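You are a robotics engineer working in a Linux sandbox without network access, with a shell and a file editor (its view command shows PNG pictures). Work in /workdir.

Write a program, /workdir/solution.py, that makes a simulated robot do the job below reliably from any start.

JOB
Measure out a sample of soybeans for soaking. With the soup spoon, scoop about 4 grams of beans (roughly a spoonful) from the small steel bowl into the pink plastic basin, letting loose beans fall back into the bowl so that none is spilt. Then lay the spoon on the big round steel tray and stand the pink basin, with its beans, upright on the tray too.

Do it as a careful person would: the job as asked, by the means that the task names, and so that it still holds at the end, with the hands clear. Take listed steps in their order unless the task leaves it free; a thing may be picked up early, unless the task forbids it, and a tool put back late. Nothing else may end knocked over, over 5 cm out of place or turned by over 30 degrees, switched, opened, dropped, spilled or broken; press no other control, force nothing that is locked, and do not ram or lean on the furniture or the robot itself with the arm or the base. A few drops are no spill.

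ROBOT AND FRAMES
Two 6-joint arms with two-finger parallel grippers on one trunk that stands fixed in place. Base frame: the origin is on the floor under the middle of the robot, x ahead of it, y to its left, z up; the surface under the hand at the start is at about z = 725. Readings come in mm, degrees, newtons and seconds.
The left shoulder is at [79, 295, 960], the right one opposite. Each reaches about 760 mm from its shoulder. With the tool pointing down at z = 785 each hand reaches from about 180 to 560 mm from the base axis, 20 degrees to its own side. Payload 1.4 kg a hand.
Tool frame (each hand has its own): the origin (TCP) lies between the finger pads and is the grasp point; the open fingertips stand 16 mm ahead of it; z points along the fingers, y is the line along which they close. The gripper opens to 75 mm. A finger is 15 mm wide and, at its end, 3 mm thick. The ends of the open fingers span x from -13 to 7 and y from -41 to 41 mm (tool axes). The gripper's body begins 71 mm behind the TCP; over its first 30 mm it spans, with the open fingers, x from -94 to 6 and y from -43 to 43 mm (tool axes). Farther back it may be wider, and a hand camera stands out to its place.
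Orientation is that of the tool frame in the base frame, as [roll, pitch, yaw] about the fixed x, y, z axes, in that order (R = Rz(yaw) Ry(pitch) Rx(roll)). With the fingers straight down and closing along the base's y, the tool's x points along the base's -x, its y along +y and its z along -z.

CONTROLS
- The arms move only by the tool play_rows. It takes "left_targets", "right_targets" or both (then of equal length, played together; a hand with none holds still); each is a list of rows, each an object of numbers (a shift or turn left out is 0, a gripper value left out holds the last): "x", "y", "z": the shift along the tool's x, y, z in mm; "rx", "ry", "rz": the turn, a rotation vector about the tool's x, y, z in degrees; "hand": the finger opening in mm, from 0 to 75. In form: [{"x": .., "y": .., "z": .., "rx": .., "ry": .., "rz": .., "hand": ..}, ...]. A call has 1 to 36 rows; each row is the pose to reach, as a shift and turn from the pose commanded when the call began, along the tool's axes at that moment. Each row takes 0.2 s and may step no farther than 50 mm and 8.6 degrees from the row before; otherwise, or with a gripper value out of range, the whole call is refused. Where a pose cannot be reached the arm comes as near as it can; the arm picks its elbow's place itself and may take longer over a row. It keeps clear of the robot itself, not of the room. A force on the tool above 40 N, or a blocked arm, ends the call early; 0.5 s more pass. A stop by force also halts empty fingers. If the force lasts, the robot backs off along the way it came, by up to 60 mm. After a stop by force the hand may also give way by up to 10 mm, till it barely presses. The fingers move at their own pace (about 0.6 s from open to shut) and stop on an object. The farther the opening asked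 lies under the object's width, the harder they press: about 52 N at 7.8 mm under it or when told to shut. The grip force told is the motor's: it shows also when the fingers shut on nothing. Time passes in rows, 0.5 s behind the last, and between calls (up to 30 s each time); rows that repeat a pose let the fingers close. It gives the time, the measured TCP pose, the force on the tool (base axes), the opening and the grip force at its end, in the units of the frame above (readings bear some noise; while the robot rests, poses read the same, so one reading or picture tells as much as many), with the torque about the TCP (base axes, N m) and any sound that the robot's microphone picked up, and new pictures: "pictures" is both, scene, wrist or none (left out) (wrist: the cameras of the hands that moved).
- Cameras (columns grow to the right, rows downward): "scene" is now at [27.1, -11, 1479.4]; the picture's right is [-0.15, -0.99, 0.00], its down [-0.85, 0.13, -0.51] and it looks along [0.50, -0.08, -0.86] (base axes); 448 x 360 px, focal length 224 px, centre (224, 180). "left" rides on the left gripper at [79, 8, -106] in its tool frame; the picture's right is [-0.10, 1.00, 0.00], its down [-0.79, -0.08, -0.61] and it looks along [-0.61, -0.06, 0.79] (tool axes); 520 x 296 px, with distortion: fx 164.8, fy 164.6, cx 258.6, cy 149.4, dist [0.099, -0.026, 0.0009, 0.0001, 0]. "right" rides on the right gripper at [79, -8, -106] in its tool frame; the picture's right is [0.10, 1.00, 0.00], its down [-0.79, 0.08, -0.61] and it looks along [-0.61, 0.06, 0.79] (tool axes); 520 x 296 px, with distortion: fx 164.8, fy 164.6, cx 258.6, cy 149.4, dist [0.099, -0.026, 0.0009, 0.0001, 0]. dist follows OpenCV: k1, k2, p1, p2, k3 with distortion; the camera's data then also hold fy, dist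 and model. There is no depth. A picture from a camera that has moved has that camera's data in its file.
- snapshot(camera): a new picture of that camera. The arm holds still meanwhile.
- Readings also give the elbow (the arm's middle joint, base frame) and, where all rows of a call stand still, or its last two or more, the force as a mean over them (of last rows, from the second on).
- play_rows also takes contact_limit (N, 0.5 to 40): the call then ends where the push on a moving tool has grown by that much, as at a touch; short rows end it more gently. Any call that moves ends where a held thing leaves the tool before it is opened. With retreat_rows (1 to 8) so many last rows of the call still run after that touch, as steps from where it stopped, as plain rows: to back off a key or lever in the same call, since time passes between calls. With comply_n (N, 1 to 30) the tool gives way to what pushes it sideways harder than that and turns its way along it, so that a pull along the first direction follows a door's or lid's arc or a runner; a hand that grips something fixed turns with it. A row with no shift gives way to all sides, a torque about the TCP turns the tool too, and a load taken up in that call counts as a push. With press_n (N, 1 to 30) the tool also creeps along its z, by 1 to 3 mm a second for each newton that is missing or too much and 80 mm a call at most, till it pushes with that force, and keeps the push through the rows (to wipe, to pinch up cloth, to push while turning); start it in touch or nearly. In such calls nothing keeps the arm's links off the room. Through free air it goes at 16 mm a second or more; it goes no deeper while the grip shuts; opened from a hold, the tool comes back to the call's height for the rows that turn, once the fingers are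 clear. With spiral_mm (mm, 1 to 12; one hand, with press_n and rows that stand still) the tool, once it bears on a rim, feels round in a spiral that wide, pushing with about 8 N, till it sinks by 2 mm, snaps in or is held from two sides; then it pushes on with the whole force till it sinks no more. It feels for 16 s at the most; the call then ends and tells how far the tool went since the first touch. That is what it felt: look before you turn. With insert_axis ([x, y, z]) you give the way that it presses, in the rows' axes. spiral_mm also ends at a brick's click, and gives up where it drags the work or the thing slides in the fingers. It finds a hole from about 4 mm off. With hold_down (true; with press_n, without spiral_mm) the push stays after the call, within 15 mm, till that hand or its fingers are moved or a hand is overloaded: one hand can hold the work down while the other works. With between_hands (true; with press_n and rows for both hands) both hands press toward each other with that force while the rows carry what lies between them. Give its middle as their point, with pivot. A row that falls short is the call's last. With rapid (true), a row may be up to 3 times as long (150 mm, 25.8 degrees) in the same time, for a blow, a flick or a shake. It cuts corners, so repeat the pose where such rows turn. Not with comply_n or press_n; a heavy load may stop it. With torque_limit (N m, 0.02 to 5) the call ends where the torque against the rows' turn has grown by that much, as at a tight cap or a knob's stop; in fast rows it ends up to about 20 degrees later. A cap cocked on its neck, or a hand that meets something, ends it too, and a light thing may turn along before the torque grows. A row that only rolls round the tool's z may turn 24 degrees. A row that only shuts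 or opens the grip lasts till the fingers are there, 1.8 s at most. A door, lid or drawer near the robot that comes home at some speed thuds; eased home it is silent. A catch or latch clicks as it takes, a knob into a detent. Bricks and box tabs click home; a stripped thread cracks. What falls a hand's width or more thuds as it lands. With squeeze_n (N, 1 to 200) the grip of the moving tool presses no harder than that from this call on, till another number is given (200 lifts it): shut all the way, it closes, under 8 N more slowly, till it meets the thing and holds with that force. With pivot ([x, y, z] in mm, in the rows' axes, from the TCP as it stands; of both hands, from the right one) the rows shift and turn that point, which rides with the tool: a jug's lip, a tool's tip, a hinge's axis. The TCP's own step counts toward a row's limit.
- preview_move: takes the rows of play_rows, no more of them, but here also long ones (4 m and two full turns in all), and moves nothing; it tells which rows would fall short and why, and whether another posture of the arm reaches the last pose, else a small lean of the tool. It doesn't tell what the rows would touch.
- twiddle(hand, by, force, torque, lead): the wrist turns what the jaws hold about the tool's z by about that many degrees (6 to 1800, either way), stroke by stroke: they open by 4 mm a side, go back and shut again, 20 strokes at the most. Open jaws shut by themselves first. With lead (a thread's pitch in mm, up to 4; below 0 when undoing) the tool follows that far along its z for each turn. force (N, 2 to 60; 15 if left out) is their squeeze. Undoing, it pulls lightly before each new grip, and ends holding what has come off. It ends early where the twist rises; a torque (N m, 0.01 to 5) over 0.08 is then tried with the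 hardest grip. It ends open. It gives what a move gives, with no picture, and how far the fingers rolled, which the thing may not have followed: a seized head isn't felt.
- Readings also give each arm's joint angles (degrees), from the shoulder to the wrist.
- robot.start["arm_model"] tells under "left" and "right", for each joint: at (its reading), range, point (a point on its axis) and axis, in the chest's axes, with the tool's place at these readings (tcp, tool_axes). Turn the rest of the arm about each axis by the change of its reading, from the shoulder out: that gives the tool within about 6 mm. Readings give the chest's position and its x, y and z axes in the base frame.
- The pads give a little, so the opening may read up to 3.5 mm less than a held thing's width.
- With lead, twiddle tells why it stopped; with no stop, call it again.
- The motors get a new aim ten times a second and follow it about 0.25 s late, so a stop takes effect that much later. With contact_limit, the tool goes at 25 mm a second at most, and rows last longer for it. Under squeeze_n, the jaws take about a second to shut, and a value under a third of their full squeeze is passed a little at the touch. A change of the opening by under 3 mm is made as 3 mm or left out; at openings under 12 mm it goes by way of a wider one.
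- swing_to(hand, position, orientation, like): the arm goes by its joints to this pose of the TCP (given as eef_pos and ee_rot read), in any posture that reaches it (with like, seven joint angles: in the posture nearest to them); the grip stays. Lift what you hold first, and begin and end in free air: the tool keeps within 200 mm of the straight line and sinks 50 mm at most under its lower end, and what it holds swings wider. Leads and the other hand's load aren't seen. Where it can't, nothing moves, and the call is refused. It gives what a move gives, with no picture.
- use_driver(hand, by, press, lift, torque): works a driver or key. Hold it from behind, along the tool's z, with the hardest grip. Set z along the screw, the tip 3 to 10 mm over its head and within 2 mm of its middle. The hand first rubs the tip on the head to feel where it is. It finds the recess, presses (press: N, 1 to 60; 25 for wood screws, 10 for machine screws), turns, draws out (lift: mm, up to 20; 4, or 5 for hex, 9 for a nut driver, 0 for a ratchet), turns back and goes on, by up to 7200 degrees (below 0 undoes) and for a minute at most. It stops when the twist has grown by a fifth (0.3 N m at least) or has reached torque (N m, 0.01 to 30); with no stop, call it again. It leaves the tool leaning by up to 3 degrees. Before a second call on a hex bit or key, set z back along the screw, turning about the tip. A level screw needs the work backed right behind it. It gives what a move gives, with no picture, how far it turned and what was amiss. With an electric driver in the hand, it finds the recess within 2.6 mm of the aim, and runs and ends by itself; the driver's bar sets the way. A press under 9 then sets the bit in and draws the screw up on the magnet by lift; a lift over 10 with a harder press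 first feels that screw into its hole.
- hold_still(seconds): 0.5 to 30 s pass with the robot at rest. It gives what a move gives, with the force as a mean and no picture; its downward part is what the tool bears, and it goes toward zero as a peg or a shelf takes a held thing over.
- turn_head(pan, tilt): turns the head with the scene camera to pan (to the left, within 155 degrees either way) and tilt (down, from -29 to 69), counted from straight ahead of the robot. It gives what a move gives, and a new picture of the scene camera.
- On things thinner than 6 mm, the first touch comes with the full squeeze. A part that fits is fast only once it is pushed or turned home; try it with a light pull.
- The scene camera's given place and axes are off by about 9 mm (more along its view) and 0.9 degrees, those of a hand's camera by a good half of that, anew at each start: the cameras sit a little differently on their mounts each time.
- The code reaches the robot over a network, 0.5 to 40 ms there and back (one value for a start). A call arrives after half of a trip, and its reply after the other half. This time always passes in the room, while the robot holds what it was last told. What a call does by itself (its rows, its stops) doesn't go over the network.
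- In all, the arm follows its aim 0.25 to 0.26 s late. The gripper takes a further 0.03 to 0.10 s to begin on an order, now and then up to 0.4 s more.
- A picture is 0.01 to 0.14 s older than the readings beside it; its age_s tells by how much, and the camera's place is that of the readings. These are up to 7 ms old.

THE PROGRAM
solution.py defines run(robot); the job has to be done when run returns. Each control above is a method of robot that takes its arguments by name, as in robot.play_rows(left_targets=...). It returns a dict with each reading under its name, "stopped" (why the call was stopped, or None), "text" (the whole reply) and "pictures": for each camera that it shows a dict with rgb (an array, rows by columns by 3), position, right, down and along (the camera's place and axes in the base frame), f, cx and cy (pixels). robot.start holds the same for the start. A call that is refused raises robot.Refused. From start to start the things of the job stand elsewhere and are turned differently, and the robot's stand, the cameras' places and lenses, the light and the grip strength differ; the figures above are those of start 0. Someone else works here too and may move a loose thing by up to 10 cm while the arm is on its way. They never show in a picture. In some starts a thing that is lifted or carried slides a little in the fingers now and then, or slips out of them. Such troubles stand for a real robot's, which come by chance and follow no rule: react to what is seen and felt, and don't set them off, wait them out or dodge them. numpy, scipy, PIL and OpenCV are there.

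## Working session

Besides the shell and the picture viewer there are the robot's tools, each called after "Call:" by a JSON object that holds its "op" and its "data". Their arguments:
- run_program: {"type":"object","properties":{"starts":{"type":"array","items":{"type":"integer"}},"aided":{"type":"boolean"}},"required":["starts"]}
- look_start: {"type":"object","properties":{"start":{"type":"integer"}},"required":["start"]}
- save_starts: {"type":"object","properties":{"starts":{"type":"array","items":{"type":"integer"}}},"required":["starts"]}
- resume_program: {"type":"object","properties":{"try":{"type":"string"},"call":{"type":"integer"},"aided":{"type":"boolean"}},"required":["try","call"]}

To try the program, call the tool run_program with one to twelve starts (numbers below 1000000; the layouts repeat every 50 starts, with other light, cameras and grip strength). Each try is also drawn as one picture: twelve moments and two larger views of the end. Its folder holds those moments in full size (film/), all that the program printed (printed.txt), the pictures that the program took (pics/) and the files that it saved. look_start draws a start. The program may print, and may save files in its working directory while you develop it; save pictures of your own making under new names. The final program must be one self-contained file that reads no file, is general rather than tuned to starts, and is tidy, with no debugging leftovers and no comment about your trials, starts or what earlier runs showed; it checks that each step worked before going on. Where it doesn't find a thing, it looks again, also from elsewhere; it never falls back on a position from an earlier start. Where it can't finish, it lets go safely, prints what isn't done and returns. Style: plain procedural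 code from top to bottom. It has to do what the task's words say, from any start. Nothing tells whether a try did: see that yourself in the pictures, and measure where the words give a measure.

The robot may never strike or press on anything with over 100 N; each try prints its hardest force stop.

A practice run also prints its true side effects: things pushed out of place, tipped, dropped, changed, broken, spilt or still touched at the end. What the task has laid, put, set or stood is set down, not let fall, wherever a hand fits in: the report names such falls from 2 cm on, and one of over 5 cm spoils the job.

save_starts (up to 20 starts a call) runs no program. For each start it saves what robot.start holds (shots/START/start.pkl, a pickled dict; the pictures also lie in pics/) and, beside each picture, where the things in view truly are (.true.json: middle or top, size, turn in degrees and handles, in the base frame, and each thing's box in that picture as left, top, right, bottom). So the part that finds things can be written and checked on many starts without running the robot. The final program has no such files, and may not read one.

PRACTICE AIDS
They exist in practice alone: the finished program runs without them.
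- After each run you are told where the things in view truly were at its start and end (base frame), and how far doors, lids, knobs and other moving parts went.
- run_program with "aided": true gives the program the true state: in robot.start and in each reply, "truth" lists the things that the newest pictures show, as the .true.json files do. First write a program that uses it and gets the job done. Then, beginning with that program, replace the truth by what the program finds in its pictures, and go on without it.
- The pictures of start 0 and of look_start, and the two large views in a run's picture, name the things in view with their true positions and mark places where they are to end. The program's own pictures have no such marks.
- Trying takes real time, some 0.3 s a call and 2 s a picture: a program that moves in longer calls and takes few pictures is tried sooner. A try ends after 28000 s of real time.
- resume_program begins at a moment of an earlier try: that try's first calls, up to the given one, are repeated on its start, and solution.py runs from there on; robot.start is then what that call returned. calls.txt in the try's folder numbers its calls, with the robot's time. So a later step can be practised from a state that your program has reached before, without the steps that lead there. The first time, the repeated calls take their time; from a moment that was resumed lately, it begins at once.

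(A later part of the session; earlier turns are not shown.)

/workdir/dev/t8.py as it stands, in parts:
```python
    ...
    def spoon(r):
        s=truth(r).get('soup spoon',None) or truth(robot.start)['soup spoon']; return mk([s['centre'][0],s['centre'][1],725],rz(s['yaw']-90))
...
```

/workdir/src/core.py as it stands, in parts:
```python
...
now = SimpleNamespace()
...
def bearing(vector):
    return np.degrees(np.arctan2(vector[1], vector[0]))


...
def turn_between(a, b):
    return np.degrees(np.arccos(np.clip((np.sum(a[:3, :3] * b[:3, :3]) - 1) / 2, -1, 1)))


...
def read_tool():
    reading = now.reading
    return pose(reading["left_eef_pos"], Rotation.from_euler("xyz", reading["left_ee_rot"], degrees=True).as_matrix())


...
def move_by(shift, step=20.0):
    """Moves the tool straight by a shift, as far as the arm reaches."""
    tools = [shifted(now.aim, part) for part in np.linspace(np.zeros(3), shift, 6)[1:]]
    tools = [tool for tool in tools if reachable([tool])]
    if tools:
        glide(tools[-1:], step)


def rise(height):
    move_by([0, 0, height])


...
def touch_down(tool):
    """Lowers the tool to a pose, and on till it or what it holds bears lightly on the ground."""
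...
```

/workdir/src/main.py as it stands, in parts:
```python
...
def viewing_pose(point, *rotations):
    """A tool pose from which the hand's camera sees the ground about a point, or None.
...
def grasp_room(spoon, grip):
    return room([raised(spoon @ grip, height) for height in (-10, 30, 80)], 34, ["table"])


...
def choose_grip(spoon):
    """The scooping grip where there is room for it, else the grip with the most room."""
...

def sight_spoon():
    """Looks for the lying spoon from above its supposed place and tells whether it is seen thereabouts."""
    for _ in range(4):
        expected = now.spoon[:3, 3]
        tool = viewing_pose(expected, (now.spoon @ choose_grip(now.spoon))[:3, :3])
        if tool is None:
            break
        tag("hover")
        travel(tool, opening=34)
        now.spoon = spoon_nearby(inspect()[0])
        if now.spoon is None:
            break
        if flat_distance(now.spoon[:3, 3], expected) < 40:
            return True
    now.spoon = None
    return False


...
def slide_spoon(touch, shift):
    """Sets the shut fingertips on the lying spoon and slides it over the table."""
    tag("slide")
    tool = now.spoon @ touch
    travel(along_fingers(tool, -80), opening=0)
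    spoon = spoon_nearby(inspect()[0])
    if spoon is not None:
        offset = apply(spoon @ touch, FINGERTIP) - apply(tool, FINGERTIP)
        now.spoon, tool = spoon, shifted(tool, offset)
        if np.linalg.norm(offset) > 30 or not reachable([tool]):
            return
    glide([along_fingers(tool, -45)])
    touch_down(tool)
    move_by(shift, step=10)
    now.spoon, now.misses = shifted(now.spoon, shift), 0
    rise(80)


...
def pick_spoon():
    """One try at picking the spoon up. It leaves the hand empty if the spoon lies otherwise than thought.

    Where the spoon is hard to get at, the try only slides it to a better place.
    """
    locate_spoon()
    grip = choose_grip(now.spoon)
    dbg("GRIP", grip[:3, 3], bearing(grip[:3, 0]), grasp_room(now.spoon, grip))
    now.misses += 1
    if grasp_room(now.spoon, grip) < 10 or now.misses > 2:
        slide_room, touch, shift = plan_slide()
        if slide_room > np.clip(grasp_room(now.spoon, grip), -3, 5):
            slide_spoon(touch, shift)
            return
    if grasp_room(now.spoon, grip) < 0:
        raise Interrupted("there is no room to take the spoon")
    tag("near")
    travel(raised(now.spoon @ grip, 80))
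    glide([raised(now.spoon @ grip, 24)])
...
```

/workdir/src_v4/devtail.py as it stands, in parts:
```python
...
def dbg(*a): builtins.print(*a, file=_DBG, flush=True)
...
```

```bash
cd /workdir && cat src/vision.py; sed -n 350,386p src/main.py
```

```text
# ---------------------------------------------------------------- seeing

def rim_outline(name):
    """The edges of a round thing's rim, as pairs of points close together."""
    return np.concatenate([np.stack([ring(radius, HEIGHT[name], 72, phase=phase) for phase in (0, 0.01)], 1)
                           for radius in RADII[name]])


def spoon_outline(tail=-66.0):
    """The edges of the spoon from its tip to tail, as pairs of points close together."""
    handle = [[(x, y, 12), (x + 0.3, y, 12)] for x in np.arange(13, tail, -4.0) for y in (-5.5, 5.5)]
    dish = np.stack([dish_ring(0, 44, phase) for phase in (0, 0.01)], 1)
    return np.concatenate([dish[dish[:, 0, 0] > 16.5], np.reshape(handle, (-1, 2, 3))])


def project(view, points):
    """Pixel columns and rows of points; far outside the picture where the camera cannot see them."""
    local = (np.asarray(points) - view.position) @ view.axes
    flat = local[..., :2] / np.maximum(local[..., 2:], 1e-6)
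    square = np.sum(flat ** 2, -1, keepdims=True)
    pixels = flat * (1 + view.bend[0] * square + view.bend[1] * square ** 2) * view.focal + view.middle
    return np.where(square < 3.5, pixels, -1000).astype(np.float32)


def sample(image, pixels):
    rows = pixels.reshape(-1, pixels.shape[-2], 2)
    return cv2.remap(np.float32(image), rows, None, cv2.INTER_LINEAR).reshape(pixels.shape[:-1] + image.shape[2:])


def shape_mask(view, points, grow=0):
    """The pixels covered by the convex hull of points."""
    mask = np.zeros(view.lab.shape[:2], np.uint8)
    pixels = project(view, points)
    pixels = pixels[pixels[:, 0] > -1000]
    if len(pixels) > 2:
        cv2.fillConvexPoly(mask, cv2.convexHull(np.round(pixels).astype(np.int32)), 1)
    return cv2.dilate(mask, np.ones((2 * grow + 1, 2 * grow + 1))) > 0


def edge_field(lab, blur):
    """Edge directions as doubled-angle vectors, of length near 1 at any clear edge."""
    smooth = cv2.GaussianBlur(lab * np.float32([1, 1.5, 1.5]), (0, 0), blur)
    down, right = np.gradient(smooth, axis=(0, 1))
    power = np.sum(right ** 2 + down ** 2, -1)
    field = np.stack([np.sum(right ** 2 - down ** 2, -1), np.sum(2 * right * down, -1)], -1)
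    return field / (power + 10 * np.percentile(power[power > 0], 30) + 0.5)[..., None]


def make_view(shot, tool=None):
    """A picture with its camera; for the hand's camera the fingers' pixels are marked as not free."""
    view = SimpleNamespace(
        position=np.array(shot["position"]), axes=np.array([shot["right"], shot["down"], shot["along"]]).T,
        focal=np.array([shot["f"], shot.get("fy", shot["f"])]), middle=np.array([shot["cx"], shot["cy"]]),
        bend=shot.get("dist", [0, 0]), rgb=shot["rgb"].astype(np.float32) / 255, tool=tool)
    view.lab = cv2.cvtColor(view.rgb, cv2.COLOR_RGB2Lab)
    view.edges = edge_field(view.lab, 0.8)
    view.free = np.zeros(view.lab.shape[:2], bool)
    view.free[2:-2, 2:-2] = True
    if tool is not None:
        points = hand_points(read_opening() + 1)
        points = points[(points[:, 0] < 10) & (points[:, 2] > -90)]
        for part in (points[:, 1] > 0, points[:, 1] < 0, points[:, 2] < -50):
            view.free &= ~shape_mask(view, apply(tool, points[part]), 6)
    return view


def look(camera):
    shot = now.robot.snapshot(camera=camera)["pictures"][camera]
    return make_view(shot, read_tool() if camera == "left" else None)


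def top_view(view, free, near, reach, z, size):
    """The picture as seen from above on the level z, around near or over all the table: places, colours, visibility."""
    low, high = ((120, -480), (820, 540)) if near is None else (near[:2] - reach, near[:2] + reach)
    x, y = np.meshgrid(np.arange(low[0], high[0], size), np.arange(low[1], high[1], size))
    cells = np.stack([x, y, np.full(x.shape, z)], -1)
    pixels = project(view, cells)
    return cells, sample(view.lab, pixels), sample(free, pixels) > 0.99


def outline_map(field, outline, size):
    """How well the outline, set at each cell of a top view, runs along edges."""
    reach = int(np.abs(outline[:, 0, :2]).max() / size) + 2
    kernel = np.zeros((2 * reach + 1, 2 * reach + 1, 2), np.float32)
    angle = 2 * np.radians(bearing((outline[:, 1] - outline[:, 0]).T))
    column, row = np.round(outline[:, 0, :2] / size).astype(int).T + reach
    np.add.at(kernel, (row, column), -np.c_[np.cos(angle), np.sin(angle)] / len(outline))
    return sum(cv2.filter2D(field[..., k], -1, kernel[..., k], borderType=cv2.BORDER_CONSTANT) for k in (0, 1))


def outline_match(view, free, outlines):
    """For outlines in the room: how well their visible parts run along edges, and the share that is visible."""
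    pixels = project(view, outlines)
    along = pixels[..., 1, :] - pixels[..., 0, :]
    angle = 2 * np.arctan2(along[..., 1], along[..., 0])
    field, seen = sample(view.edges, pixels[..., 0, :]), sample(free, pixels[..., 0, :])
    match = -seen * (field[..., 0] * np.cos(angle) + field[..., 1] * np.sin(angle))
    return match.sum(-1) / (seen.sum(-1) + 0.1 * seen.shape[-1]), seen.mean(-1)


def fit_outline(view, free, outline, start, spread, slack):
    """Shifts and turns an outline from the pose start till it matches the picture best.

    Spread and slack hold three shifts and three turns in the outline's own axes: how far to search, and how far
    to stray at a small cost. Gives the pose, the match and the share of the outline that is visible.
    """
    generator = np.random.default_rng(0)
    best = np.zeros((12, 6))
    for scale in np.geomspace(1, 0.04, 10):
        trials = np.concatenate([best, np.repeat(best, 30, 0) + generator.normal(size=(360, 6)) * spread * scale])
        turns = start[:3, :3] @ Rotation.from_rotvec(trials[:, 3:], degrees=True).as_matrix()
        shifts = apply(start, trials[:, :3])
        points = outline.reshape(-1, 3) @ turns.transpose(0, 2, 1) + shifts[:, None]
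        match, seen = outline_match(view, free, points.reshape(len(trials), -1, 2, 3))
        order = np.argsort(0.01 * np.sum((trials / slack) ** 2, 1) - match)
        best = trials[order[:12]]
    return pose(shifts[order[0]], turns[order[0]]), match[order[0]], seen[order[0]]


def find_round(view, name, near=None):
    """The middle of a round thing's foot, or None. It is sought on the whole table or around near."""
    radius, size, outline = RADII[name][0], 2.5, rim_outline(name)
    cells, lab, seen = top_view(view, view.free, near, radius + 120, TABLE + HEIGHT[name], size)
    if seen.sum() < 200:
        return None
    brightest = np.percentile(view.lab[view.free][:, 0], 70)
    light, red, yellow = np.moveaxis(lab, -1, 0)
    colour = {"basin": (red > 18) & (yellow < red),
              "bowl": (yellow > 0.3 * light + 3) & (yellow > 1.5 * red) & (light < 0.85 * brightest),
              "tray": light > 22}[name]
    span = np.linspace(-1, 1, int(1.3 * radius / size))
    inside = np.hypot(span, span[:, None]) < 1
    coloured, visible = (cv2.filter2D(np.float32(part), -1, inside / inside.sum()) for part in (colour & seen, seen))
    field = cv2.GaussianBlur(edge_field(lab, 1.0) * seen[..., None], (0, 0), 1.2)
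    score = outline_map(field, outline, size) * np.minimum(2 * coloured / (visible + 0.1), 1)
    guesses, depth = [], 0 if view.tool is None else 7
    if near is not None:
        score[flat_distance(cells, near) > 130] = 0
        guesses.append(upright(near, 0, (TABLE + near[2]) / 2))
    guesses.append(upright(cells.reshape(-1, 3)[np.argmax(score)], 0))
    fits = [fit_outline(view, view.free, outline, guess, [8, 8, depth, 0, 0, 0], [100, 100, 10, 1, 1, 1])
            for guess in guesses]
    place, match, share = max(fits, key=lambda fit: fit[1])
    dbg("   round", name, place[:3, 3], f"{score.max():.2f} {match:.2f} {share:.2f}"); now.debug = (score.max(), match, share)
    return place[:3, 3] if score.max() > 0.1 and match > 0.4 and share > 0.35 else None


def fit_spoon(view, free, guess, slack):
    """Fits the lying spoon's outline on several levels, as the hand's camera may be higher or lower than it reads."""
    levels, depth = ((0,), 0) if view.tool is None else ((0, 14, 26, -12), 3)
    sight, fits = guess[:3, 3] - view.position, []
    for level in levels:
        start = shifted(guess, sight * level / sight[2])
        place, match, share = fit_outline(view, free, spoon_outline(), start, [5, 3, depth, 0, 0, 4], slack)
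        fits.append((place, match - 0.002 * abs(level), share))
    return max(fits, key=lambda fit: fit[1])


def glitter(view, free, place):
    """The spread of lightness in the dish of a spoon at this pose; steel is full of lights and darks."""
    dish = view.lab[shape_mask(view, apply(place, dish_ring(-3))) & free]
    return dish[:, 0].std() if len(dish) > 15 else 0


def ground_about(view, free, place):
    """The colours of the ground about a spoon at this pose, but for the shade under the bowl and the basin."""
    sides = [(x, y, 12) for x in (0, -15, -30) for y in (-20, 20)]
    points = apply(place, np.concatenate([np.delete(dish_ring(12, 60), range(22, 39), 0), sides]))
    pixels = project(view, points)
    usable = sample(free, pixels) > 0.99
    for name in {"bowl", "basin"} & set(now.places):
        usable &= flat_distance(points, now.places[name]) > RADII[name][0] + 15
    return sample(view.lab, pixels)[usable]


def find_spoon(view, near=None):
    """The pose of the spoon where it lies, or None. It is sought on the whole table or around near."""
    free, outline = view.free.copy(), spoon_outline()
    size = 2.5 if view.tool is None else 2.0
    for name in {"bowl", "basin"} & set(now.places):
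        free &= ~shape_mask(view, skin(name) + now.places[name], 1)
    cells, lab, seen = top_view(view, free, near, 190, TABLE + 12, size)
    if seen.sum() < 200:
        return None
    field = cv2.GaussianBlur(edge_field(lab, 0.8) * seen[..., None], (0, 0), 1.0)
    in_dish = outline[:, 0, 0] > 15
    guesses = []
    for heading in range(0, 360, 10):
        dish, handle = (outline_map(field, outline[part] @ rz(heading).T, size) for part in (in_dish, ~in_dish))
        score = np.maximum(dish, 0) * (np.maximum(handle, 0) + 0.1) * (flat_distance(cells, SHOULDER) < 720)
        guesses.append((score.max(), upright(cells.reshape(-1, 3)[np.argmax(score)], heading)))
    best, best_quality = None, 0.35
    for _, guess in sorted(guesses, key=lambda guess: -guess[0])[:3]:
        place, match, share = fit_spoon(view, free, guess, [100, 100, 6, 1, 1, 100])
        around = ground_about(view, free, place)
        if match > 0.45 and share > 0.55 and len(around) > 9:
            ground = np.median(around, 0)
            quality = match - 0.7 * np.percentile(np.linalg.norm(around - ground, axis=1), 80) / ground[0]
            if quality > best_quality and glitter(view, free, place) > 0.12 * ground[0]:
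                best, best_quality = place, quality
    dbg("   spoon", None if best is None else np.r_[best[:3, 3], bearing(best[:3, 0])], f"{best_quality:.2f}"); now.debug = (best_quality,)
    return None if best is None else upright(best[:3, 3], bearing(best[:3, 0]))


def confirm_spoon(view, dish_will_do=False):
    """The lying spoon's pose fitted from the known one, even where its dish is hidden; None if it lies elsewhere."""
    fits = [fit_spoon(view, view.free, now.spoon @ upright([0, shift], 0, 0), [15, 15, 5, 1, 1, 8])
            for shift in (-8, 0, 8)]
    place, match, share = max(fits, key=lambda fit: fit[1])
    dbg("   confirm", np.r_[place[:3, 3], bearing(place[:3, 0])], f"{match:.2f} {share:.2f}"); now.debug = (match, share)
    by_dish = dish_will_do and glitter(view, view.free, place) > 0.18 * np.median(view.lab[view.free][:, 0])
    return upright(place[:3, 3], bearing(place[:3, 0])) if match > (0.3 if by_dish else 0.42) and share > 0.2 else None


def spoon_nearby(view):
    """The lying spoon's pose in a view of its supposed place, or None."""
    spoon = find_spoon(view, now.spoon[:3, 3])
    return confirm_spoon(view, dish_will_do=True) if spoon is None else spoon


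def fit_grip(view, grip):
    """The tool's pose in the frame of what it holds, fitted from a guess, and how well that matches the picture."""
    hinge = pose(hinge_of(grip), np.eye(3))
    if now.held == "spoon":
        outline, spread, slack = spoon_outline(hinge[0, 3]), [7, 2, 2, 0, 5, 1.5], [15, 5, 3, 1, 10, 2]
    else:
        outline, spread, slack = rim_outline("basin"), [3, 3, 4, 4, 4, 3], [5, 5, 6, 8, 6, 5]
    start = view.tool @ np.linalg.inv(grip) @ hinge
    place, match, share = fit_outline(view, view.free, outline - hinge[:3, 3], start, spread, slack)
    dbg("   grip", (np.linalg.inv(start) @ place)[:3, 3], Rotation.from_matrix(start[:3, :3].T @ place[:3, :3]).as_rotvec(degrees=True), f"{match:.2f} {share:.2f}"); now.debug = (match, share)
    return hinge @ np.linalg.inv(place) @ view.tool, match if share > 0.35 else 0


def find_grip(view):
    """The tool's pose in the frame of what it holds, which may have slid or swung; None if nothing is there."""
    if now.held == "spoon" and now.grip[0, 0] < -0.9:
        # Held the other way round, the spoon lies behind the fingers, and only their opening tells of it.
        return now.grip if read_opening() > 6 else None
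    if now.held == "spoon":
        least, swings = 0.33, [(pitch, 0) for pitch in (-15, 15, 30, 45, 60, 75)]
    else:
        least, swings = 0.53, [(pitch, roll) for pitch in (-20, -10, 0, 10) for roll in (-12, 0, 12)]
    fits = [fit_grip(view, now.grip)]
    if fits[0][1] < least + 0.12:
        fits += [fit_grip(view, swung(now.grip, *swing)) for swing in swings]
    grip, match = max(fits, key=lambda fit: fit[1])
    return grip if match > least else None


def beans_in_spoon(view):
    """The number of beans in the held spoon, by the area of its dish that is yellower than the grey fingers."""
    size = 0.5
    x, y = np.meshgrid(np.arange(34, 68, size), np.arange(-20, 20, size))
    cells = np.stack([x, y, np.full(x.shape, 11)], -1)
    colours = sample(view.rgb, project(view, apply(view.tool @ np.linalg.inv(now.grip), cells)))
    fingers = view.rgb[shape_mask(view, apply(view.tool, [(0, side, z) for side in (-20, 20) for z in (-35, -70)]))]
    fingers = fingers[fingers[:, 1] < np.percentile(fingers[:, 1], 70)].mean(0)
    yellow = [np.log((rgb[..., 0] + rgb[..., 1] + 0.02) / (2 * rgb[..., 2] + 0.02))
              for rgb in (cv2.GaussianBlur(colours, (0, 0), 0.8), fingers)]
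    share = np.clip((yellow[0] - yellow[1] - 0.23) / 0.12, 0, 1)
    return share[np.hypot((x - DISH[0]) / 26, y / 19.8) < 0.97].sum() * size ** 2 / BEAN_AREA


def beans_in_basin(view):
    """The number of beans in the basin, by the area that they cover; None where part of its floor is hidden."""
    centre, size = now.places["basin"], 0.7
    cells, _, seen = top_view(view, view.free, centre, 62, centre[2] + 6, size)
    floor = flat_distance(cells, centre) < BASIN_FLOOR + 7
    if seen[floor].mean() < 0.97:
        return None
    red, green, blue = np.moveaxis(sample(view.rgb, project(view, cells)), -1, 0)
    yellow = (green - blue) / (red + 0.02)
    share = (yellow - np.median(yellow[floor])) / 0.45
    beans = ndimage.binary_dilation(ndimage.gaussian_filter(share, 1.5) > 0.35, iterations=4) & floor & seen
    return share[beans].sum() * size ** 2 / BEAN_AREA


def inspect(names=("tray", "bowl", "basin")):
    """Looks with the hand's camera and notes the grip and the named things nearby. Gives the view and those found."""
    view, found = look("left"), []
    if now.held:
        grip = find_grip(view)
        if grip is None:
            raise Interrupted(f"the {now.held} is not seen in the fingers")
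        now.grip, change = grip, turn_between(grip, now.grip)
        if now.held == "spoon" and change > 22:
            raise Interrupted("the spoon has swung in the fingers")
        parts = [skin("basin")]
        if now.held == "spoon":
            parts = [dish_ring(3), [(x, y, 12) for x in (20, -67) for y in (-9, 9)]]
        for part in parts:
            view.free &= ~shape_mask(view, apply(view.tool @ np.linalg.inv(grip), part), 1)
    for name in names:
        if name != now.held and flat_distance(now.places[name], view.position) < 235:
            centre = find_round(view, name, now.places[name])
            if centre is not None:
                now.places[name] = centre
                found.append(name)
    return view, found


    """Takes the spoon to above the bowl or the basin and gives the number of beans in it."""
    view = approach(name, lambda: carry_to(tool_at(tipping_way(name)[0, 3:])))
    dbg("LOAD", name, f"{beans_in_spoon(view):.1f}")
    return beans_in_spoon(view)


def tip(name):
    """Tips the spoon over the bowl or the basin below it, waits for the beans to fall and comes back above the rim."""
    stops = list(tipping_way(name)[:, 3:])
    tag("tip")
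    follow(joint_way([read_joints()] + stops, 25, 5.5) + stops[-1:] * 2)
    now.loaded = False
    follow(joint_way(stops[::-1]))
    dbg("TIP", name)


def scoop(depth):
    """Takes a spoonful and leans it over the bowl, farther than on the way to the basin, so loose beans fall back."""
    carrying_lean = tipping_way("basin")[0, 2]
    approach("bowl", lambda: travel(scooping_stroke(depth)[0]))
    stroke = scooping_stroke(depth)
    pitch, turn, lean = tipping_way("bowl")[2, :3]
    tag("scoop")
    now.loaded = True
    glide(stroke[1:2])
    glide(stroke[2:], step=7, turn=3.5)
    for sideways in (min(lean, carrying_lean) - 10, lean):
        tool = spoon_over(now.places["bowl"], turn, sideways, 13, HEIGHT["bowl"] + 13, pitch)
        if room([tool], 11) > 5:
            glide([tool], step=12)
            return


def unload():
    """Tips loose beans in the held spoon back into the bowl."""
    if now.loaded:
        now.loaded = False
```

```bash
cd /workdir && cat src/devtail.py dev/build.sh dev/final.py dev/sum.sh dev/dsum.sh dev/drop.py; ls runs | tail -30
```

```text
import pickle, builtins
np.set_printoptions(precision=1, suppress=True, linewidth=170)
_LOG = []; _DBG = open("dbg.txt", "w"); _TAG = [""]
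def dbg(*a): builtins.print(*a, file=_DBG, flush=True)
def tag(t): _TAG[0] = t
class _Proxy:
    def __init__(s, r): s.r = r; s.start = r.start; s.Refused = r.Refused; _LOG.append(("start", None, r.start)); s.truth = {t["name"]: t for t in r.start.get("truth", [])}
    def __getattr__(s, name):
        def call(**k):
            r = getattr(s.r, name)(**k); _LOG.append((_TAG[0], dict(getattr(now, "places", {})), r))
            s.truth.update({t["name"]: t for t in r.get("truth", [])})
            dbg(f"[{len(_LOG)-1}] {name} {_TAG[0]} t={r.get('time_s')} p={r.get('left_eef_pos')} F={r.get('left_wrist_force')} w={r.get('left_grip_width')}" + (f" STOP {r['stopped']}" if r.get("stopped") else ""))
            if r.get("stopped") or "short" in r.get("text", "") or "sound" in r.get("text", "") or "heard" in r.get("text", ""): dbg("   TEXT", [l for l in r["text"].split("\n") if not l.startswith(("left_", "right_", "chest", "head", "time_s", "left joints"))])
            return r
        return call
_run = run
def run(robot):
    try: _run(_Proxy(robot))
    except Exception:
        import traceback; dbg(traceback.format_exc()); raise
    finally: pickle.dump(_LOG, open("log.pkl", "wb"))
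cd /workdir; cat src/core.py src/vision.py src/main.py $1 src/devtail.py > solution.py
import re,sys
text=''.join(open(f'/workdir/src/{n}.py').read().rstrip('\n')+'\n\n\n' for n in('core','vision','main'))
lines=[l for l in text.split('\n') if not re.match(r'\s*(dbg|tag)\(',l)]
text=re.sub(r'\n{4,}','\n\n\n','\n'.join(lines)).rstrip('\n')+'\n'
compile(text,'solution','exec')
assert not re.search(r'\b(dbg|tag|debug|truth|open)\(|now\.debug|truth',text)
for i,l in enumerate(text.split('\n'),1):
    if len(l)>120: print('long',i,len(l),l.strip()[:60])
open(sys.argv[1],'w').write(text)
for d in "$@"; do echo "== $d $(tail -1 $d/printed.txt | cut -c1-70)"; awk '/^STROKE/{s=1; dep=$4} /^LOAD bowl/{printf "b%s ", $3} /^LOAD basin/{printf "B%s ", $3} /^TIP bowl/{printf "dump "} /^COUNT/{printf "[%.1f+%s] ", $2, $3} /^FINAL/{printf "FINAL %.1f ", $2} /^RECOVER/{printf "<%s> ", substr($0,9,60)} /^RECOUNT/{printf "re=%.1f ", $2} /^SPOT/{printf "relay "} /^GRIP/{printf "g "} /^PINCH/{printf "p "} /play_rows scoop/{if(s){printf "|%.0f| ",dep;s=0}} END{print ""}' $d/dbg.txt | cut -c1-900; done
for d in "$@"; do echo "== $d $(tail -1 $d/printed.txt | sed 's/.*(//' | cut -c1-70)"; awk '/^INJECT/{printf "| drop%s ", $2} /^TAKEN/{printf "OK "} /^GRIP/{printf "g%.0f ", $NF} /^SLIDE/{printf "slide%s ", $2} /^DRAW/{printf "draw "} /^SPOT/{printf "relay "} /^RECOVER/{if($0!~/^RECOVER the held/) printf "<%s> ", substr($0,9,60)} END{print ""}' $d/dbg.txt | cut -c1-700; done


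# practice only: let the spoon go at a random row on its way to the basin, again and again, to test the recovery
_play = play; _st = dict(armed=False, n=0, rng=None)
def play(commands, opening=None):
    if _st["armed"]:
        _st["armed"] = False
        commands = list(commands) + [commands[-1]] * 3
        k = int(_st["rng"].integers(int(0.3 * len(commands)), len(commands) - 1)); commands = commands[:k + 2][:36]
        rows = []
        for j, command in enumerate(commands):
            change = np.linalg.inv(now.command) @ command
            numbers = [*change[:3, 3], *Rotation.from_matrix(change[:3, :3]).as_rotvec(degrees=True)]
            rows.append(dict(zip(("x", "y", "z", "rx", "ry", "rz"), map(float, numbers))))
            if j >= len(commands) - 2: rows[-1]["hand"] = 22.0
        now.reading = now.robot.play_rows(left_targets=rows)
        now.command = now.aim = read_tool() if now.reading["stopped"] else command
        dbg("INJECT", _st["n"], k, now.aim[:3, 3])
        raise Interrupted("the held thing left the tool")
    return _play(commands, opening)
def measure_out():
    if _st["rng"] is None: _st["rng"] = np.random.default_rng(int(abs(now.places["bowl"][0] * 1000)))
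    if _st["n"]:
        s = now.robot.truth.get("soup spoon"); dbg("LANDED", _st["n"], s, {n: np.round(np.array(s["centre"]) - now.places[n]).tolist() for n in ("basin", "bowl")})
    take_spoon()
    dbg("TAKEN", _st["n"])
    if _st["n"] < 5:
        _st["n"] += 1; _st["armed"] = True; tag("drop")
        travel(counting_pose(-1))
    put_spoon(turning_spot())
    raise Failed("end of the drop test")
033_start1026
033_start1027
033_start1031
033_start1034
034_start331
034_start335
034_start336
034_start337
034_start339
034_start340
034_start341
034_start343
034_start344
034_start345
035_start331
035_start335
035_start337
035_start339
035_start340
035_start341
035_start343
035_start344
035_start345
035_start349
036_start305
036_start312
036_start326
036_start341
036_start344
036_start345
```

```bash
cd /workdir && grep -l "slide.*STOP" runs/03[56]_*/dbg.txt; for f in $(grep -l "slide.*STOP" runs/03[56]_*/dbg.txt); do grep -B12 -A2 "slide.*STOP" $f | cut -c1-170 | head -24; echo; done
```

```text
runs/035_start341/dbg.txt
runs/036_start345/dbg.txt
   round bowl [425.9  44.5 713.9] 0.06 0.62 0.74
   spoon [507.2 162.5 718.3 146.4] 0.48
[101] play_rows slide t=146.1 p=[430.9, 174.4, 768.2] F=[-2.8, 0.9, 1.7] w=0.0
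   want [431.7 174.3 768.9] off [-0.8  0.1 -0.7]
[102] play_rows slide t=147.4 p=[460.4, 183.8, 754.9] F=[-5.2, 1.2, 3.3] w=0.0
   want [460.8 182.9 755.6] off [-0.4  0.9 -0.7]
[103] play_rows slide t=148.8 p=[457.5, 183.0, 740.4] F=[-1.8, 1.1, 2.9] w=0.0
   want [460.8 182.9 741.6] off [-3.3  0.1 -1.2]
[104] play_rows slide t=149.7 p=[460.7, 183.3, 736.1] F=[-4.0, 0.9, 4.9] w=0.0
   want [460.8 182.9 734.6] off [-0.1  0.4  1.5]
[105] play_rows slide t=150.7 p=[460.7, 182.4, 735.7] F=[-8.3, 1.9, 10.7] w=0.0
   want [460.8 182.9 727.6] off [-0.1 -0.5  8.1]
[106] play_rows slide t=152.4 p=[475.2, 175.7, 739.7] F=[-0.2, 0.2, 1.2] w=0.0 STOP stopped in row 7 (left hand): the force on the tool passed its limit at 40 N (the read
   TEXT ['stops so far: 1, the hardest at 40 N', 'stopped in row 7 (left hand): the force on the tool passed its limit at 40 N (the readings are from after the stop); the
RECOVER stopped in row 7 (left hand): the force on the tool passed its limit at 40 N (the readings are from after the stop); the commanded pose is now the measured one

   round basin [586.6 259.5 749. ] 0.34 0.75 0.43
   spoon [468.4 292.1 726.7  18.3] 0.63
[159] play_rows slide t=237.9 p=[419.0, 278.9, 793.3] F=[0.8, -0.4, 2.0] w=0.0
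   want [422.  278.2 794. ] off [-3.   0.7 -0.7]
[160] play_rows slide t=239.0 p=[418.4, 279.3, 767.5] F=[-3.1, 0.7, 2.5] w=0.0
   want [422.  278.2 769. ] off [-3.6  1.1 -1.5]
[161] play_rows slide t=240.3 p=[420.9, 278.6, 753.8] F=[-0.8, -0.2, 1.5] w=0.0
   want [422.  278.2 755. ] off [-1.1  0.4 -1.2]
[162] play_rows slide t=241.2 p=[421.7, 279.2, 750.4] F=[-3.5, -0.2, 5.6] w=0.0
   want [422.  278.2 748. ] off [-0.3  1.   2.4]
[163] play_rows slide t=242.2 p=[421.9, 278.3, 749.6] F=[-2.1, 0.4, 9.4] w=0.0
   want [422.  278.2 741. ] off [-0.1  0.1  8.6]
[164] play_rows slide t=243.7 p=[404.4, 293.1, 747.9] F=[2.7, -0.5, -0.6] w=0.0 STOP stopped in row 5 (left hand): the force on the tool passed its limit at 40 N (the rea
   TEXT ['stops so far: 1, the hardest at 40 N', 'stopped in row 5 (left hand): the force on the tool passed its limit at 40 N (the readings are from after the stop); the
RECOVER stopped in row 5 (left hand): the force on the tool passed its limit at 40 N (the readings are from after the stop); the commanded pose is now the measured one
```

```bash
cd /workdir && python3 - <<'E'
import re
s=open('src/main.py').read()
s=s.replace('''def sight_spoon():
    """Looks for the lying spoon from above its supposed place and tells whether it is seen thereabouts."""
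    for _ in range(4):
        expected = now.spoon[:3, 3]
        tool = viewing_pose(expected, (now.spoon @ choose_grip(now.spoon))[:3, :3])
''','''def sight_spoon(grip=None):
    """Looks for the lying spoon from above its supposed place and tells whether it is seen thereabouts.

    The hand is turned as it will be for the grip, since the arm's readings are off by another amount in each posture.
    """
    for _ in range(4):
        expected = now.spoon[:3, 3]
        tool = viewing_pose(expected, (now.spoon @ (choose_grip(now.spoon) if grip is None else grip))[:3, :3])
''')
s=s.replace('''    grip = choose_grip(now.spoon)
    dbg("GRIP", grip[:3, 3], bearing(grip[:3, 0]), grasp_room(now.spoon, grip))
''','''    grip = choose_grip(now.spoon)
    if turn_between(now.spoon @ grip, now.aim) > 45 and not sight_spoon(grip):
        return
    dbg("GRIP", grip[:3, 3], bearing(grip[:3, 0]), grasp_room(now.spoon, grip))
''')
s=s.replace('''    touch_down(tool)
    move_by(shift, step=10)
''','''    touch_down(tool)
    rise(read_tool()[2, 3] - now.aim[2, 3] - 3)
    move_by(shift, step=10)
''')
open('src/main.py','w').write(s)
E
sh dev/build.sh; timeout 550 python3 -W ignore dev/dry3.py 35 36 37 39 2>&1 | tail -8
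```

```text
35 188s cpu4 (21, 'scoop') relay 1 st  70 -5 -0.5 ([20, 70, 0], [120, 140, 0]) ([20, 60, -10], [120, 135, 0]) tray  19. pinch  0 1 0 20 h  779.0 [] []
36 150s cpu5 (14, 'scoop') relay 0 st  67 0 -0.5 ([20, 80, 0], [110, 125, 0]) ([20, 65, 0], [120, 135, 0]) tray  25. pinch  0 1 0 20 h  779.0 [] []
37 161s cpu4 (22, 'scoop') relay 0 st  67 0 -0.5 ([20, 75, 0], [120, 135, 0]) ([20, 70, -10], [120, 135, 0]) tray  25. pinch  0 1 0 20 h  779.0 [] []
39 175s cpu6 (18, 'grasp') relay 1 st  67 0 -0.5 ([20, 80, 0], [110, 110, 0]) ([20, 80, 0], [110, 115, 0]) tray  25. pinch  0 1 0 20 h  779.0 [] []
```

Call:
{"op": "run_program", "data": {"starts": [435,436,437,439,440,441,443,444,445,449,431,405], "aided": true}}

```text
start 435: the program ran to its end; ended at 284 s after 143 calls; force stops 0; side effects: none; picture: runs/037_start435/film.png
truly, at the start (base frame, mm): soup spoon middle [360.0, 135.0, 731.0], turned 69.0 degrees; steel bowl middle [520.0, 50.0, 755.0], turned 90.0 degrees; plastic basin middle [662.0, 280.0, 751.0], turned 130.0 degrees; round tray middle [460.0, -178.0, 735.0], turned 90.0 degrees
truly, at the end (base frame, mm): soup spoon middle [380.0, -203.0, 735.0], turned -30.0 degrees; steel bowl middle [520.0, 50.0, 755.0], turned 90.0 degrees; plastic basin middle [483.0, -181.0, 755.0], turned 91.0 degrees; round tray middle [460.0, -178.0, 735.0], turned 90.0 degrees; tea cup middle [502.0, -619.0, 781.0], turned 90.0 degrees; tea cup middle [508.0, -695.0, 781.0], turned 90.0 degrees
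Done: the basin holds about 4.2 g and stands on the tray with the spoon.

start 436: the program ran to its end; ended at 247 s after 125 calls; force stops 0; side effects: none; picture: runs/037_start436/film.png
truly, at the start (base frame, mm): soup spoon middle [292.0, 347.0, 731.0], turned -5.0 degrees; steel bowl middle [342.0, 140.0, 755.0], turned 168.0 degrees; plastic basin middle [573.0, 187.0, 751.0], turned 88.0 degrees; round tray middle [332.0, -142.0, 735.0], turned -179.0 degrees
truly, at the end (base frame, mm): soup spoon middle [289.0, -139.0, 735.0], turned -44.0 degrees; steel bowl middle [342.0, 140.0, 755.0], turned 168.0 degrees; plastic basin middle [383.0, -188.0, 755.0], turned 51.0 degrees; round tray middle [332.0, -142.0, 735.0], turned -179.0 degrees; tea cup middle [402.0, -619.0, 781.0], turned 90.0 degrees; tea cup middle [408.0, -695.0, 781.0], turned 90.0 degrees; tea tray middle [515.0, -550.0, 742.0], turned 87.0 degrees; tea cup middle [473.0, -698.0, 781.0], turned 90.0 degrees; teapot lid middle [568.0, -666.0, 888.0], turned -120.0 degrees; teapot middle [570.0, -663.0, 818.0], turned -120.0 degrees
Done: the basin holds about 4.5 g and stands on the tray with the spoon.

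start 437: the program ran to its end; ended at 167 s after 89 calls; force stops 0; side effects: none; picture: runs/037_start437/film.png
truly, at the start (base frame, mm): soup spoon middle [369.0, 290.0, 731.0], turned 132.0 degrees; steel bowl middle [470.0, 50.0, 755.0], turned 90.0 degrees; plastic basin middle [627.0, 242.0, 751.0], turned 165.0 degrees; round tray middle [410.0, -178.0, 735.0], turned 90.0 degrees
truly, at the end (base frame, mm): soup spoon middle [357.0, -210.0, 735.0], turned -30.0 degrees; steel bowl middle [470.0, 50.0, 755.0], turned 90.0 degrees; plastic basin middle [481.0, -181.0, 755.0], turned 131.0 degrees; round tray middle [410.0, -178.0, 735.0], turned 90.0 degrees; tea cup middle [451.0, -619.0, 781.0], turned 90.0 degrees; tea cup middle [458.0, -695.0, 781.0], turned 90.0 degrees; tea tray middle [565.0, -550.0, 742.0], turned 87.0 degrees; tea cup middle [522.0, -698.0, 781.0], turned 90.0 degrees
Done: the basin holds about 4.3 g and stands on the tray with the spoon.

start 439: the program ran to its end; ended at 292 s after 151 calls; force stops 0; side effects: none; picture: runs/037_start439/film.png
truly, at the start (base frame, mm): soup spoon middle [226.0, 93.0, 731.0], turned 37.0 degrees; steel bowl middle [504.0, 99.0, 755.0], turned -113.0 degrees; plastic basin middle [461.0, 315.0, 751.0], turned -83.0 degrees; round tray middle [360.0, -178.0, 735.0], turned 90.0 degrees
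truly, at the end (base frame, mm): soup spoon middle [396.0, -148.0, 735.0], turned 98.0 degrees; steel bowl middle [504.0, 99.0, 755.0], turned -113.0 degrees; plastic basin middle [354.0, -259.0, 755.0], turned -134.0 degrees; round tray middle [360.0, -178.0, 735.0], turned 90.0 degrees; tea cup middle [401.0, -619.0, 781.0], turned 90.0 degrees; tea cup middle [408.0, -695.0, 781.0], turned 90.0 degrees; tea tray middle [515.0, -550.0, 742.0], turned 87.0 degrees; tea cup middle [472.0, -698.0, 781.0], turned 90.0 degrees; teapot lid middle [568.0, -666.0, 888.0], turned -120.0 degrees; teapot middle [569.0, -663.0, 818.0], turned -120.0 degrees
Done: the basin holds about 4.3 g and stands on the tray with the spoon.

start 440: the program ran to its end; ended at 194 s after 106 calls; force stops 0; side effects: none; picture: runs/037_start440/film.png
truly, at the start (base frame, mm): soup spoon middle [313.0, 213.0, 731.0], turned -39.0 degrees; steel bowl middle [470.0, 100.0, 755.0], turned 90.0 degrees; plastic basin middle [582.0, 271.0, 751.0], turned -38.0 degrees; round tray middle [410.0, -128.0, 735.0], turned 90.0 degrees
truly, at the end (base frame, mm): soup spoon middle [445.0, -89.0, 735.0], turned 105.0 degrees; steel bowl middle [470.0, 100.0, 755.0], turned 90.0 degrees; plastic basin middle [391.0, -194.0, 755.0], turned -76.0 degrees; round tray middle [410.0, -127.0, 735.0], turned 90.0 degrees; tea cup middle [451.0, -569.0, 781.0], turned 90.0 degrees; tea cup middle [458.0, -645.0, 781.0], turned 90.0 degrees; tea cup middle [522.0, -648.0, 781.0], turned 90.0 degrees; tea tray middle [565.0, -500.0, 742.0], turned 87.0 degrees; teapot lid middle [618.0, -616.0, 888.0], turned -120.0 degrees
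Done: the basin holds about 4.5 g and stands on the tray with the spoon.

start 441: the program ran to its end; ended at 256 s after 137 calls; force stops 0; side effects: none; picture: runs/037_start441/film.png
truly, at the start (base frame, mm): soup spoon middle [267.0, 366.0, 731.0], turned 44.0 degrees; steel bowl middle [420.0, 50.0, 755.0], turned 90.0 degrees; plastic basin middle [529.0, 267.0, 751.0], turned 10.0 degrees; round tray middle [360.0, -178.0, 735.0], turned 90.0 degrees
truly, at the end (base frame, mm): soup spoon middle [401.0, -139.0, 735.0], turned 100.0 degrees; steel bowl middle [420.0, 50.0, 755.0], turned 90.0 degrees; plastic basin middle [349.0, -236.0, 755.0], turned -34.0 degrees; round tray middle [359.0, -176.0, 735.0], turned 90.0 degrees; tea cup middle [401.0, -619.0, 781.0], turned 90.0 degrees; tea cup middle [408.0, -695.0, 781.0], turned 90.0 degrees; tea tray middle [515.0, -550.0, 742.0], turned 87.0 degrees; tea cup middle [472.0, -698.0, 781.0], turned 90.0 degrees; teapot lid middle [568.0, -666.0, 888.0], turned -120.0 degrees; teapot middle [569.0, -663.0, 818.0], turned -120.0 degrees
Done: the basin holds about 4.7 g and stands on the tray with the spoon.

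start 443: the program ran to its end; ended at 230 s after 122 calls; force stops 0; side effects: none; picture: runs/037_start443/film.png
truly, at the start (base frame, mm): soup spoon middle [282.0, 217.0, 731.0], turned 59.0 degrees; steel bowl middle [470.0, 100.0, 755.0], turned 90.0 degrees; plastic basin middle [592.0, 303.0, 751.0], turned -91.0 degrees; round tray middle [410.0, -128.0, 735.0], turned 90.0 degrees
truly, at the end (base frame, mm): soup spoon middle [447.0, -108.0, 735.0], turned 100.0 degrees; steel bowl middle [470.0, 100.0, 755.0], turned 90.0 degrees; plastic basin middle [388.0, -209.0, 755.0], turned -136.0 degrees; round tray middle [409.0, -127.0, 735.0], turned 90.0 degrees; tea cup middle [452.0, -569.0, 781.0], turned 90.0 degrees; tea cup middle [458.0, -645.0, 781.0], turned 90.0 degrees; tea cup middle [523.0, -648.0, 781.0], turned 90.0 degrees; tea tray middle [565.0, -500.0, 742.0], turned 87.0 degrees; teapot lid middle [618.0, -616.0, 888.0], turned -120.0 degrees
Done: the basin holds about 3.7 g and stands on the tray with the spoon.

start 444: the program ran to its end; ended at 247 s after 134 calls; force stops 0; side effects: none; picture: runs/037_start444/film.png
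truly, at the start (base frame, mm): soup spoon middle [376.0, 235.0, 731.0], turned -25.0 degrees; steel bowl middle [363.0, 29.0, 755.0], turned 91.0 degrees; plastic basin middle [538.0, 168.0, 751.0], turned -77.0 degrees; round tray middle [410.0, -228.0, 735.0], turned 90.0 degrees
truly, at the end (base frame, mm): soup spoon middle [443.0, -196.0, 735.0], turned 100.0 degrees; steel bowl middle [363.0, 29.0, 755.0], turned 91.0 degrees; plastic basin middle [358.0, -269.0, 755.0], turned -120.0 degrees; round tray middle [410.0, -228.0, 735.0], turned 90.0 degrees; tea cup middle [452.0, -669.0, 781.0], turned 90.0 degrees; tea cup middle [458.0, -745.0, 781.0], turned 90.0 degrees; tea tray middle [565.0, -600.0, 742.0], turned 87.0 degrees
Done: the basin holds about 5.0 g and stands on the tray with the spoon.

start 445: the program ran to its end; ended at 287 s after 147 calls; force stops 0; side effects: none; picture: runs/037_start445/film.png
truly, at the start (base frame, mm): soup spoon middle [308.0, 322.0, 731.0], turned 80.0 degrees; steel bowl middle [420.0, 50.0, 755.0], turned 90.0 degrees; plastic basin middle [561.0, 248.0, 751.0], turned 50.0 degrees; round tray middle [360.0, -178.0, 735.0], turned 90.0 degrees
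truly, at the end (base frame, mm): soup spoon middle [333.0, -211.0, 735.0], turned -34.0 degrees; steel bowl middle [420.0, 50.0, 755.0], turned 90.0 degrees; plastic basin middle [427.0, -213.0, 755.0], turned 15.0 degrees; round tray middle [360.0, -178.0, 735.0], turned 90.0 degrees; tea cup middle [401.0, -619.0, 781.0], turned 90.0 degrees; tea cup middle [408.0, -695.0, 781.0], turned 90.0 degrees; tea tray middle [515.0, -550.0, 742.0], turned 87.0 degrees; tea cup middle [472.0, -698.0, 781.0], turned 90.0 degrees; teapot lid middle [568.0, -666.0, 888.0], turned -120.0 degrees; teapot middle [569.0, -663.0, 818.0], turned -120.0 degrees
Done: the basin holds about 4.4 g and stands on the tray with the spoon.

start 449: the program ran to its end; ended at 261 s after 136 calls; force stops 0; side effects: none; picture: runs/037_start449/film.png
truly, at the start (base frame, mm): soup spoon middle [347.0, 214.0, 731.0], turned -68.0 degrees; steel bowl middle [470.0, 50.0, 755.0], turned 90.0 degrees; plastic basin middle [549.0, 225.0, 751.0], turned 79.0 degrees; round tray middle [410.0, -178.0, 735.0], turned 90.0 degrees
truly, at the end (base frame, mm): soup spoon middle [438.0, -144.0, 735.0], turned 103.0 degrees; steel bowl middle [470.0, 50.0, 755.0], turned 90.0 degrees; plastic basin middle [386.0, -235.0, 755.0], turned 35.0 degrees; round tray middle [409.0, -177.0, 735.0], turned 90.0 degrees; tea cup middle [451.0, -619.0, 781.0], turned 90.0 degrees; tea cup middle [458.0, -695.0, 781.0], turned 90.0 degrees; tea tray middle [565.0, -550.0, 742.0], turned 87.0 degrees; tea cup middle [522.0, -698.0, 781.0], turned 90.0 degrees
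Done: the basin holds about 3.5 g and stands on the tray with the spoon.

start 431: the program ran to its end; ended at 457 s after 216 calls; force stops 0; side effects: none; picture: runs/037_start431/film.png
truly, at the start (base frame, mm): soup spoon middle [269.0, 145.0, 731.0], turned 98.0 degrees; steel bowl middle [470.0, 50.0, 755.0], turned 90.0 degrees; plastic basin middle [592.0, 250.0, 751.0], turned -163.0 degrees; round tray middle [410.0, -178.0, 735.0], turned 90.0 degrees
truly, at the end (base frame, mm): soup spoon middle [435.0, -153.0, 735.0], turned 100.0 degrees; steel bowl middle [470.0, 50.0, 755.0], turned 90.0 degrees; plastic basin middle [388.0, -247.0, 755.0], turned 145.0 degrees; round tray middle [410.0, -178.0, 735.0], turned 90.0 degrees; tea cup middle [451.0, -619.0, 781.0], turned 90.0 degrees; tea cup middle [458.0, -695.0, 781.0], turned 90.0 degrees; tea tray middle [565.0, -550.0, 742.0], turned 87.0 degrees; tea cup middle [522.0, -698.0, 781.0], turned 90.0 degrees
Done: the basin holds about 3.4 g and stands on the tray with the spoon.

start 405: the program ran to its end; ended at 385 s after 197 calls; force stops 0; side effects: none; picture: runs/037_start405/film.png
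truly, at the start (base frame, mm): soup spoon middle [239.0, 139.0, 731.0], turned 37.0 degrees; steel bowl middle [420.0, 100.0, 755.0], turned 90.0 degrees; plastic basin middle [485.0, 246.0, 751.0], turned -91.0 degrees; round tray middle [360.0, -128.0, 735.0], turned 90.0 degrees
truly, at the end (base frame, mm): soup spoon middle [399.0, -92.0, 735.0], turned 103.0 degrees; steel bowl middle [420.0, 100.0, 755.0], turned 90.0 degrees; plastic basin middle [356.0, -204.0, 755.0], turned -133.0 degrees; round tray middle [360.0, -128.0, 735.0], turned 90.0 degrees; tea cup middle [401.0, -569.0, 781.0], turned 90.0 degrees; tea cup middle [408.0, -645.0, 781.0], turned 90.0 degrees; tea cup middle [472.0, -648.0, 781.0], turned 90.0 degrees; tea tray middle [515.0, -500.0, 742.0], turned 87.0 degrees; teapot lid middle [568.0, -616.0, 888.0], turned -120.0 degrees; teapot middle [569.0, -613.0, 818.0], turned -120.0 degrees; garlic clove middle [385.0, -770.0, 732.0], turned 111.0 degrees
Done: the basin holds about 5.1 g and stands on the tray with the spoon.
```

```bash
cd /workdir; sh dev/sum.sh runs/037_*; cat dev/fin.py; python3 dev/fin.py runs/037_*
```

```text
== runs/037_start405 Done: the basin holds about 5.1 g and stands on the tray with the spoo
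g <stopped in row 5 (left hand): the held thing left the tool; > g g relay g [0.0+0.0] |0| b0.8 B0.8 [1.0+0.0] |3| b1.0 B0.9 [2.0+0.0] |5| b1.8 B2.0 [3.8+0.0] |7| b1.0 B1.1 [4.8+0.0] |9| b4.2 dump b0.0 |8| b4.4 dump b0.0 |6| b3.6 B3.8 [8.8+0.0] FINAL 8.8 p p re=9.4 
== runs/037_start431 Done: the basin holds about 3.4 g and stands on the tray with the spoo
g g g g relay g [0.0+0.0] |0| b0.0 |3| b0.0 |6| b0.0 |9| b4.3 B3.7 [3.0+0.0] |8| b1.4 B1.3 [4.2+0.0] |10| b4.8 dump b0.0 |9| b0.0 |12| b2.4 B2.6 [6.2+0.0] |13| b10.4 dump b2.0 |9| b3.6 B3.7 [7.5+1.8] FINAL 7.5 p p re=6.4 
== runs/037_start435 Done: the basin holds about 4.2 g and stands on the tray with the spoo
g relay g [0.0+0.0] |0| b3.4 B2.8 [3.1+0.0] |0| b2.1 B1.7 [5.1+0.0] |2| b1.4 B1.2 [5.9+0.0] |2| b0.0 |4| b2.5 B2.1 [7.8+0.0] FINAL 7.8 p p re=7.7 
== runs/037_start436 Done: the basin holds about 4.5 g and stands on the tray with the spoo
g [0.0+0.0] |0| b0.0 |3| b1.1 B1.1 [0.7+0.0] |5| b4.1 B4.1 [5.1+0.0] |5| b1.2 B1.3 [6.2+0.0] |6| b1.2 B1.2 [7.4+0.0] FINAL 7.4 p p re=8.3 
== runs/037_start437 Done: the basin holds about 4.3 g and stands on the tray with the spoo
g [0.0+0.0] |0| b7.2 B7.1 [5.8+0.0] |-4| b2.4 B2.2 [7.8+0.0] FINAL 7.8 p p re=7.9 
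== runs/037_start439 Done: the basin holds about 4.3 g and stands on the tray with the spoo
g relay g [0.0+0.0] |0| b13.9 dump b6.1 |-4| b5.7 |-1| b7.0 B5.9 [5.7+0.7] |1| b7.1 dump b2.4 |-3| b4.5 dump b1.0 |-3| b3.6 B3.3 [7.7+0.9] FINAL 7.7 p p re=8.0 
== runs/037_start440 Done: the basin holds about 4.5 g and stands on the tray with the spoo
g [0.0+0.1] |0| b5.4 B4.7 [5.3+0.0] |-2| b0.1 |0| b0.0 |2| b3.3 B2.7 [8.4+0.0] FINAL 8.4 p p re=8.4 
== runs/037_start441 Done: the basin holds about 4.7 g and stands on the tray with the spoo
g relay g [0.0+0.0] |0| b1.1 B1.2 [0.9+0.0] |2| b0.0 |5| b0.0 |8| b4.3 B4.2 [5.2+0.0] |8| b2.9 B3.3 [8.6+0.0] FINAL 8.6 p p re=8.8 
== runs/037_start443 Done: the basin holds about 3.7 g and stands on the tray with the spoo
g relay g [0.0+0.1] |0| b3.8 B3.6 [3.0+0.0] |-0| b1.4 B1.1 [4.0+0.0] |2| b2.8 B2.5 [6.7+0.0] FINAL 6.7 p p re=6.8 
== runs/037_start444 Done: the basin holds about 5.0 g and stands on the tray with the spoo
g g [0.0+0.1] |0| b6.3 B6.0 [5.8+0.0] |-3| b0.0 |-1| b0.0 |1| b0.0 |2| b0.0 |4| b0.0 |5| b2.1 B2.6 [8.3+0.0] FINAL 8.3 p p re=9.3 
== runs/037_start445 Done: the basin holds about 4.4 g and stands on the tray with the spoo
g relay g [0.0+0.0] |0| b11.8 dump b1.3 |-4| b2.8 B2.7 [0.9+1.1] |-2| b1.2 |1| b6.3 B6.0 [4.7+1.2] |-1| b4.1 B4.0 [6.8+1.1] FINAL 6.8 p p <there is no room to take the basin> re=8.1 
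== runs/037_start449 Done: the basin holds about 3.5 g and stands on the tray with the spoo
g <the spoon has swung in the fingers> relay g [0.0+0.0] |0| b4.1 B3.3 [2.7+0.0] |-1| b0.8 B0.5 [3.6+0.0] |2| b1.2 B0.9 [4.6+0.0] |4| b2.5 B2.2 [6.8+0.0] FINAL 6.8 p p re=6.4 
# per run: the last counting view and the view after the basin was stood down, both from above
exec(open('/workdir/dev/vt.py').read())
import re
ims=[]
for run in sys.argv[1:]:
    L=pickle.load(open(run+'/log.pkl','rb')); last=0; want=None
    for l in open(run+'/dbg.txt').read().split('\n'):
        m=re.match(r'\[(\d+)\]',l)
        if m: last=int(m.group(1))
        if l.startswith('COUNT') and 'None' not in l: want=(last,l[6:10])
    pair={}
    for i,tag,v,T in logged(run):
        if i==want[0] or tag=='stood':
            c=L[i+1][1]['basin']; cells,lab,seen=top_view(v,v.free,c,65,c[2]+6,0.5)
            im=(cv2.cvtColor(lab,cv2.COLOR_Lab2BGR)*255).astype(np.uint8)[:260,:260].copy()
            cv2.putText(im,f"{run.split('start')[1]}/{i} {want[1] if i==want[0] else tag}",(2,12),0,.45,(255,255,0),1); pair[i==want[0]]=im
    ims+=[pair[True],pair.get(False,pair[True]*0)]
sheet(ims,6)
```

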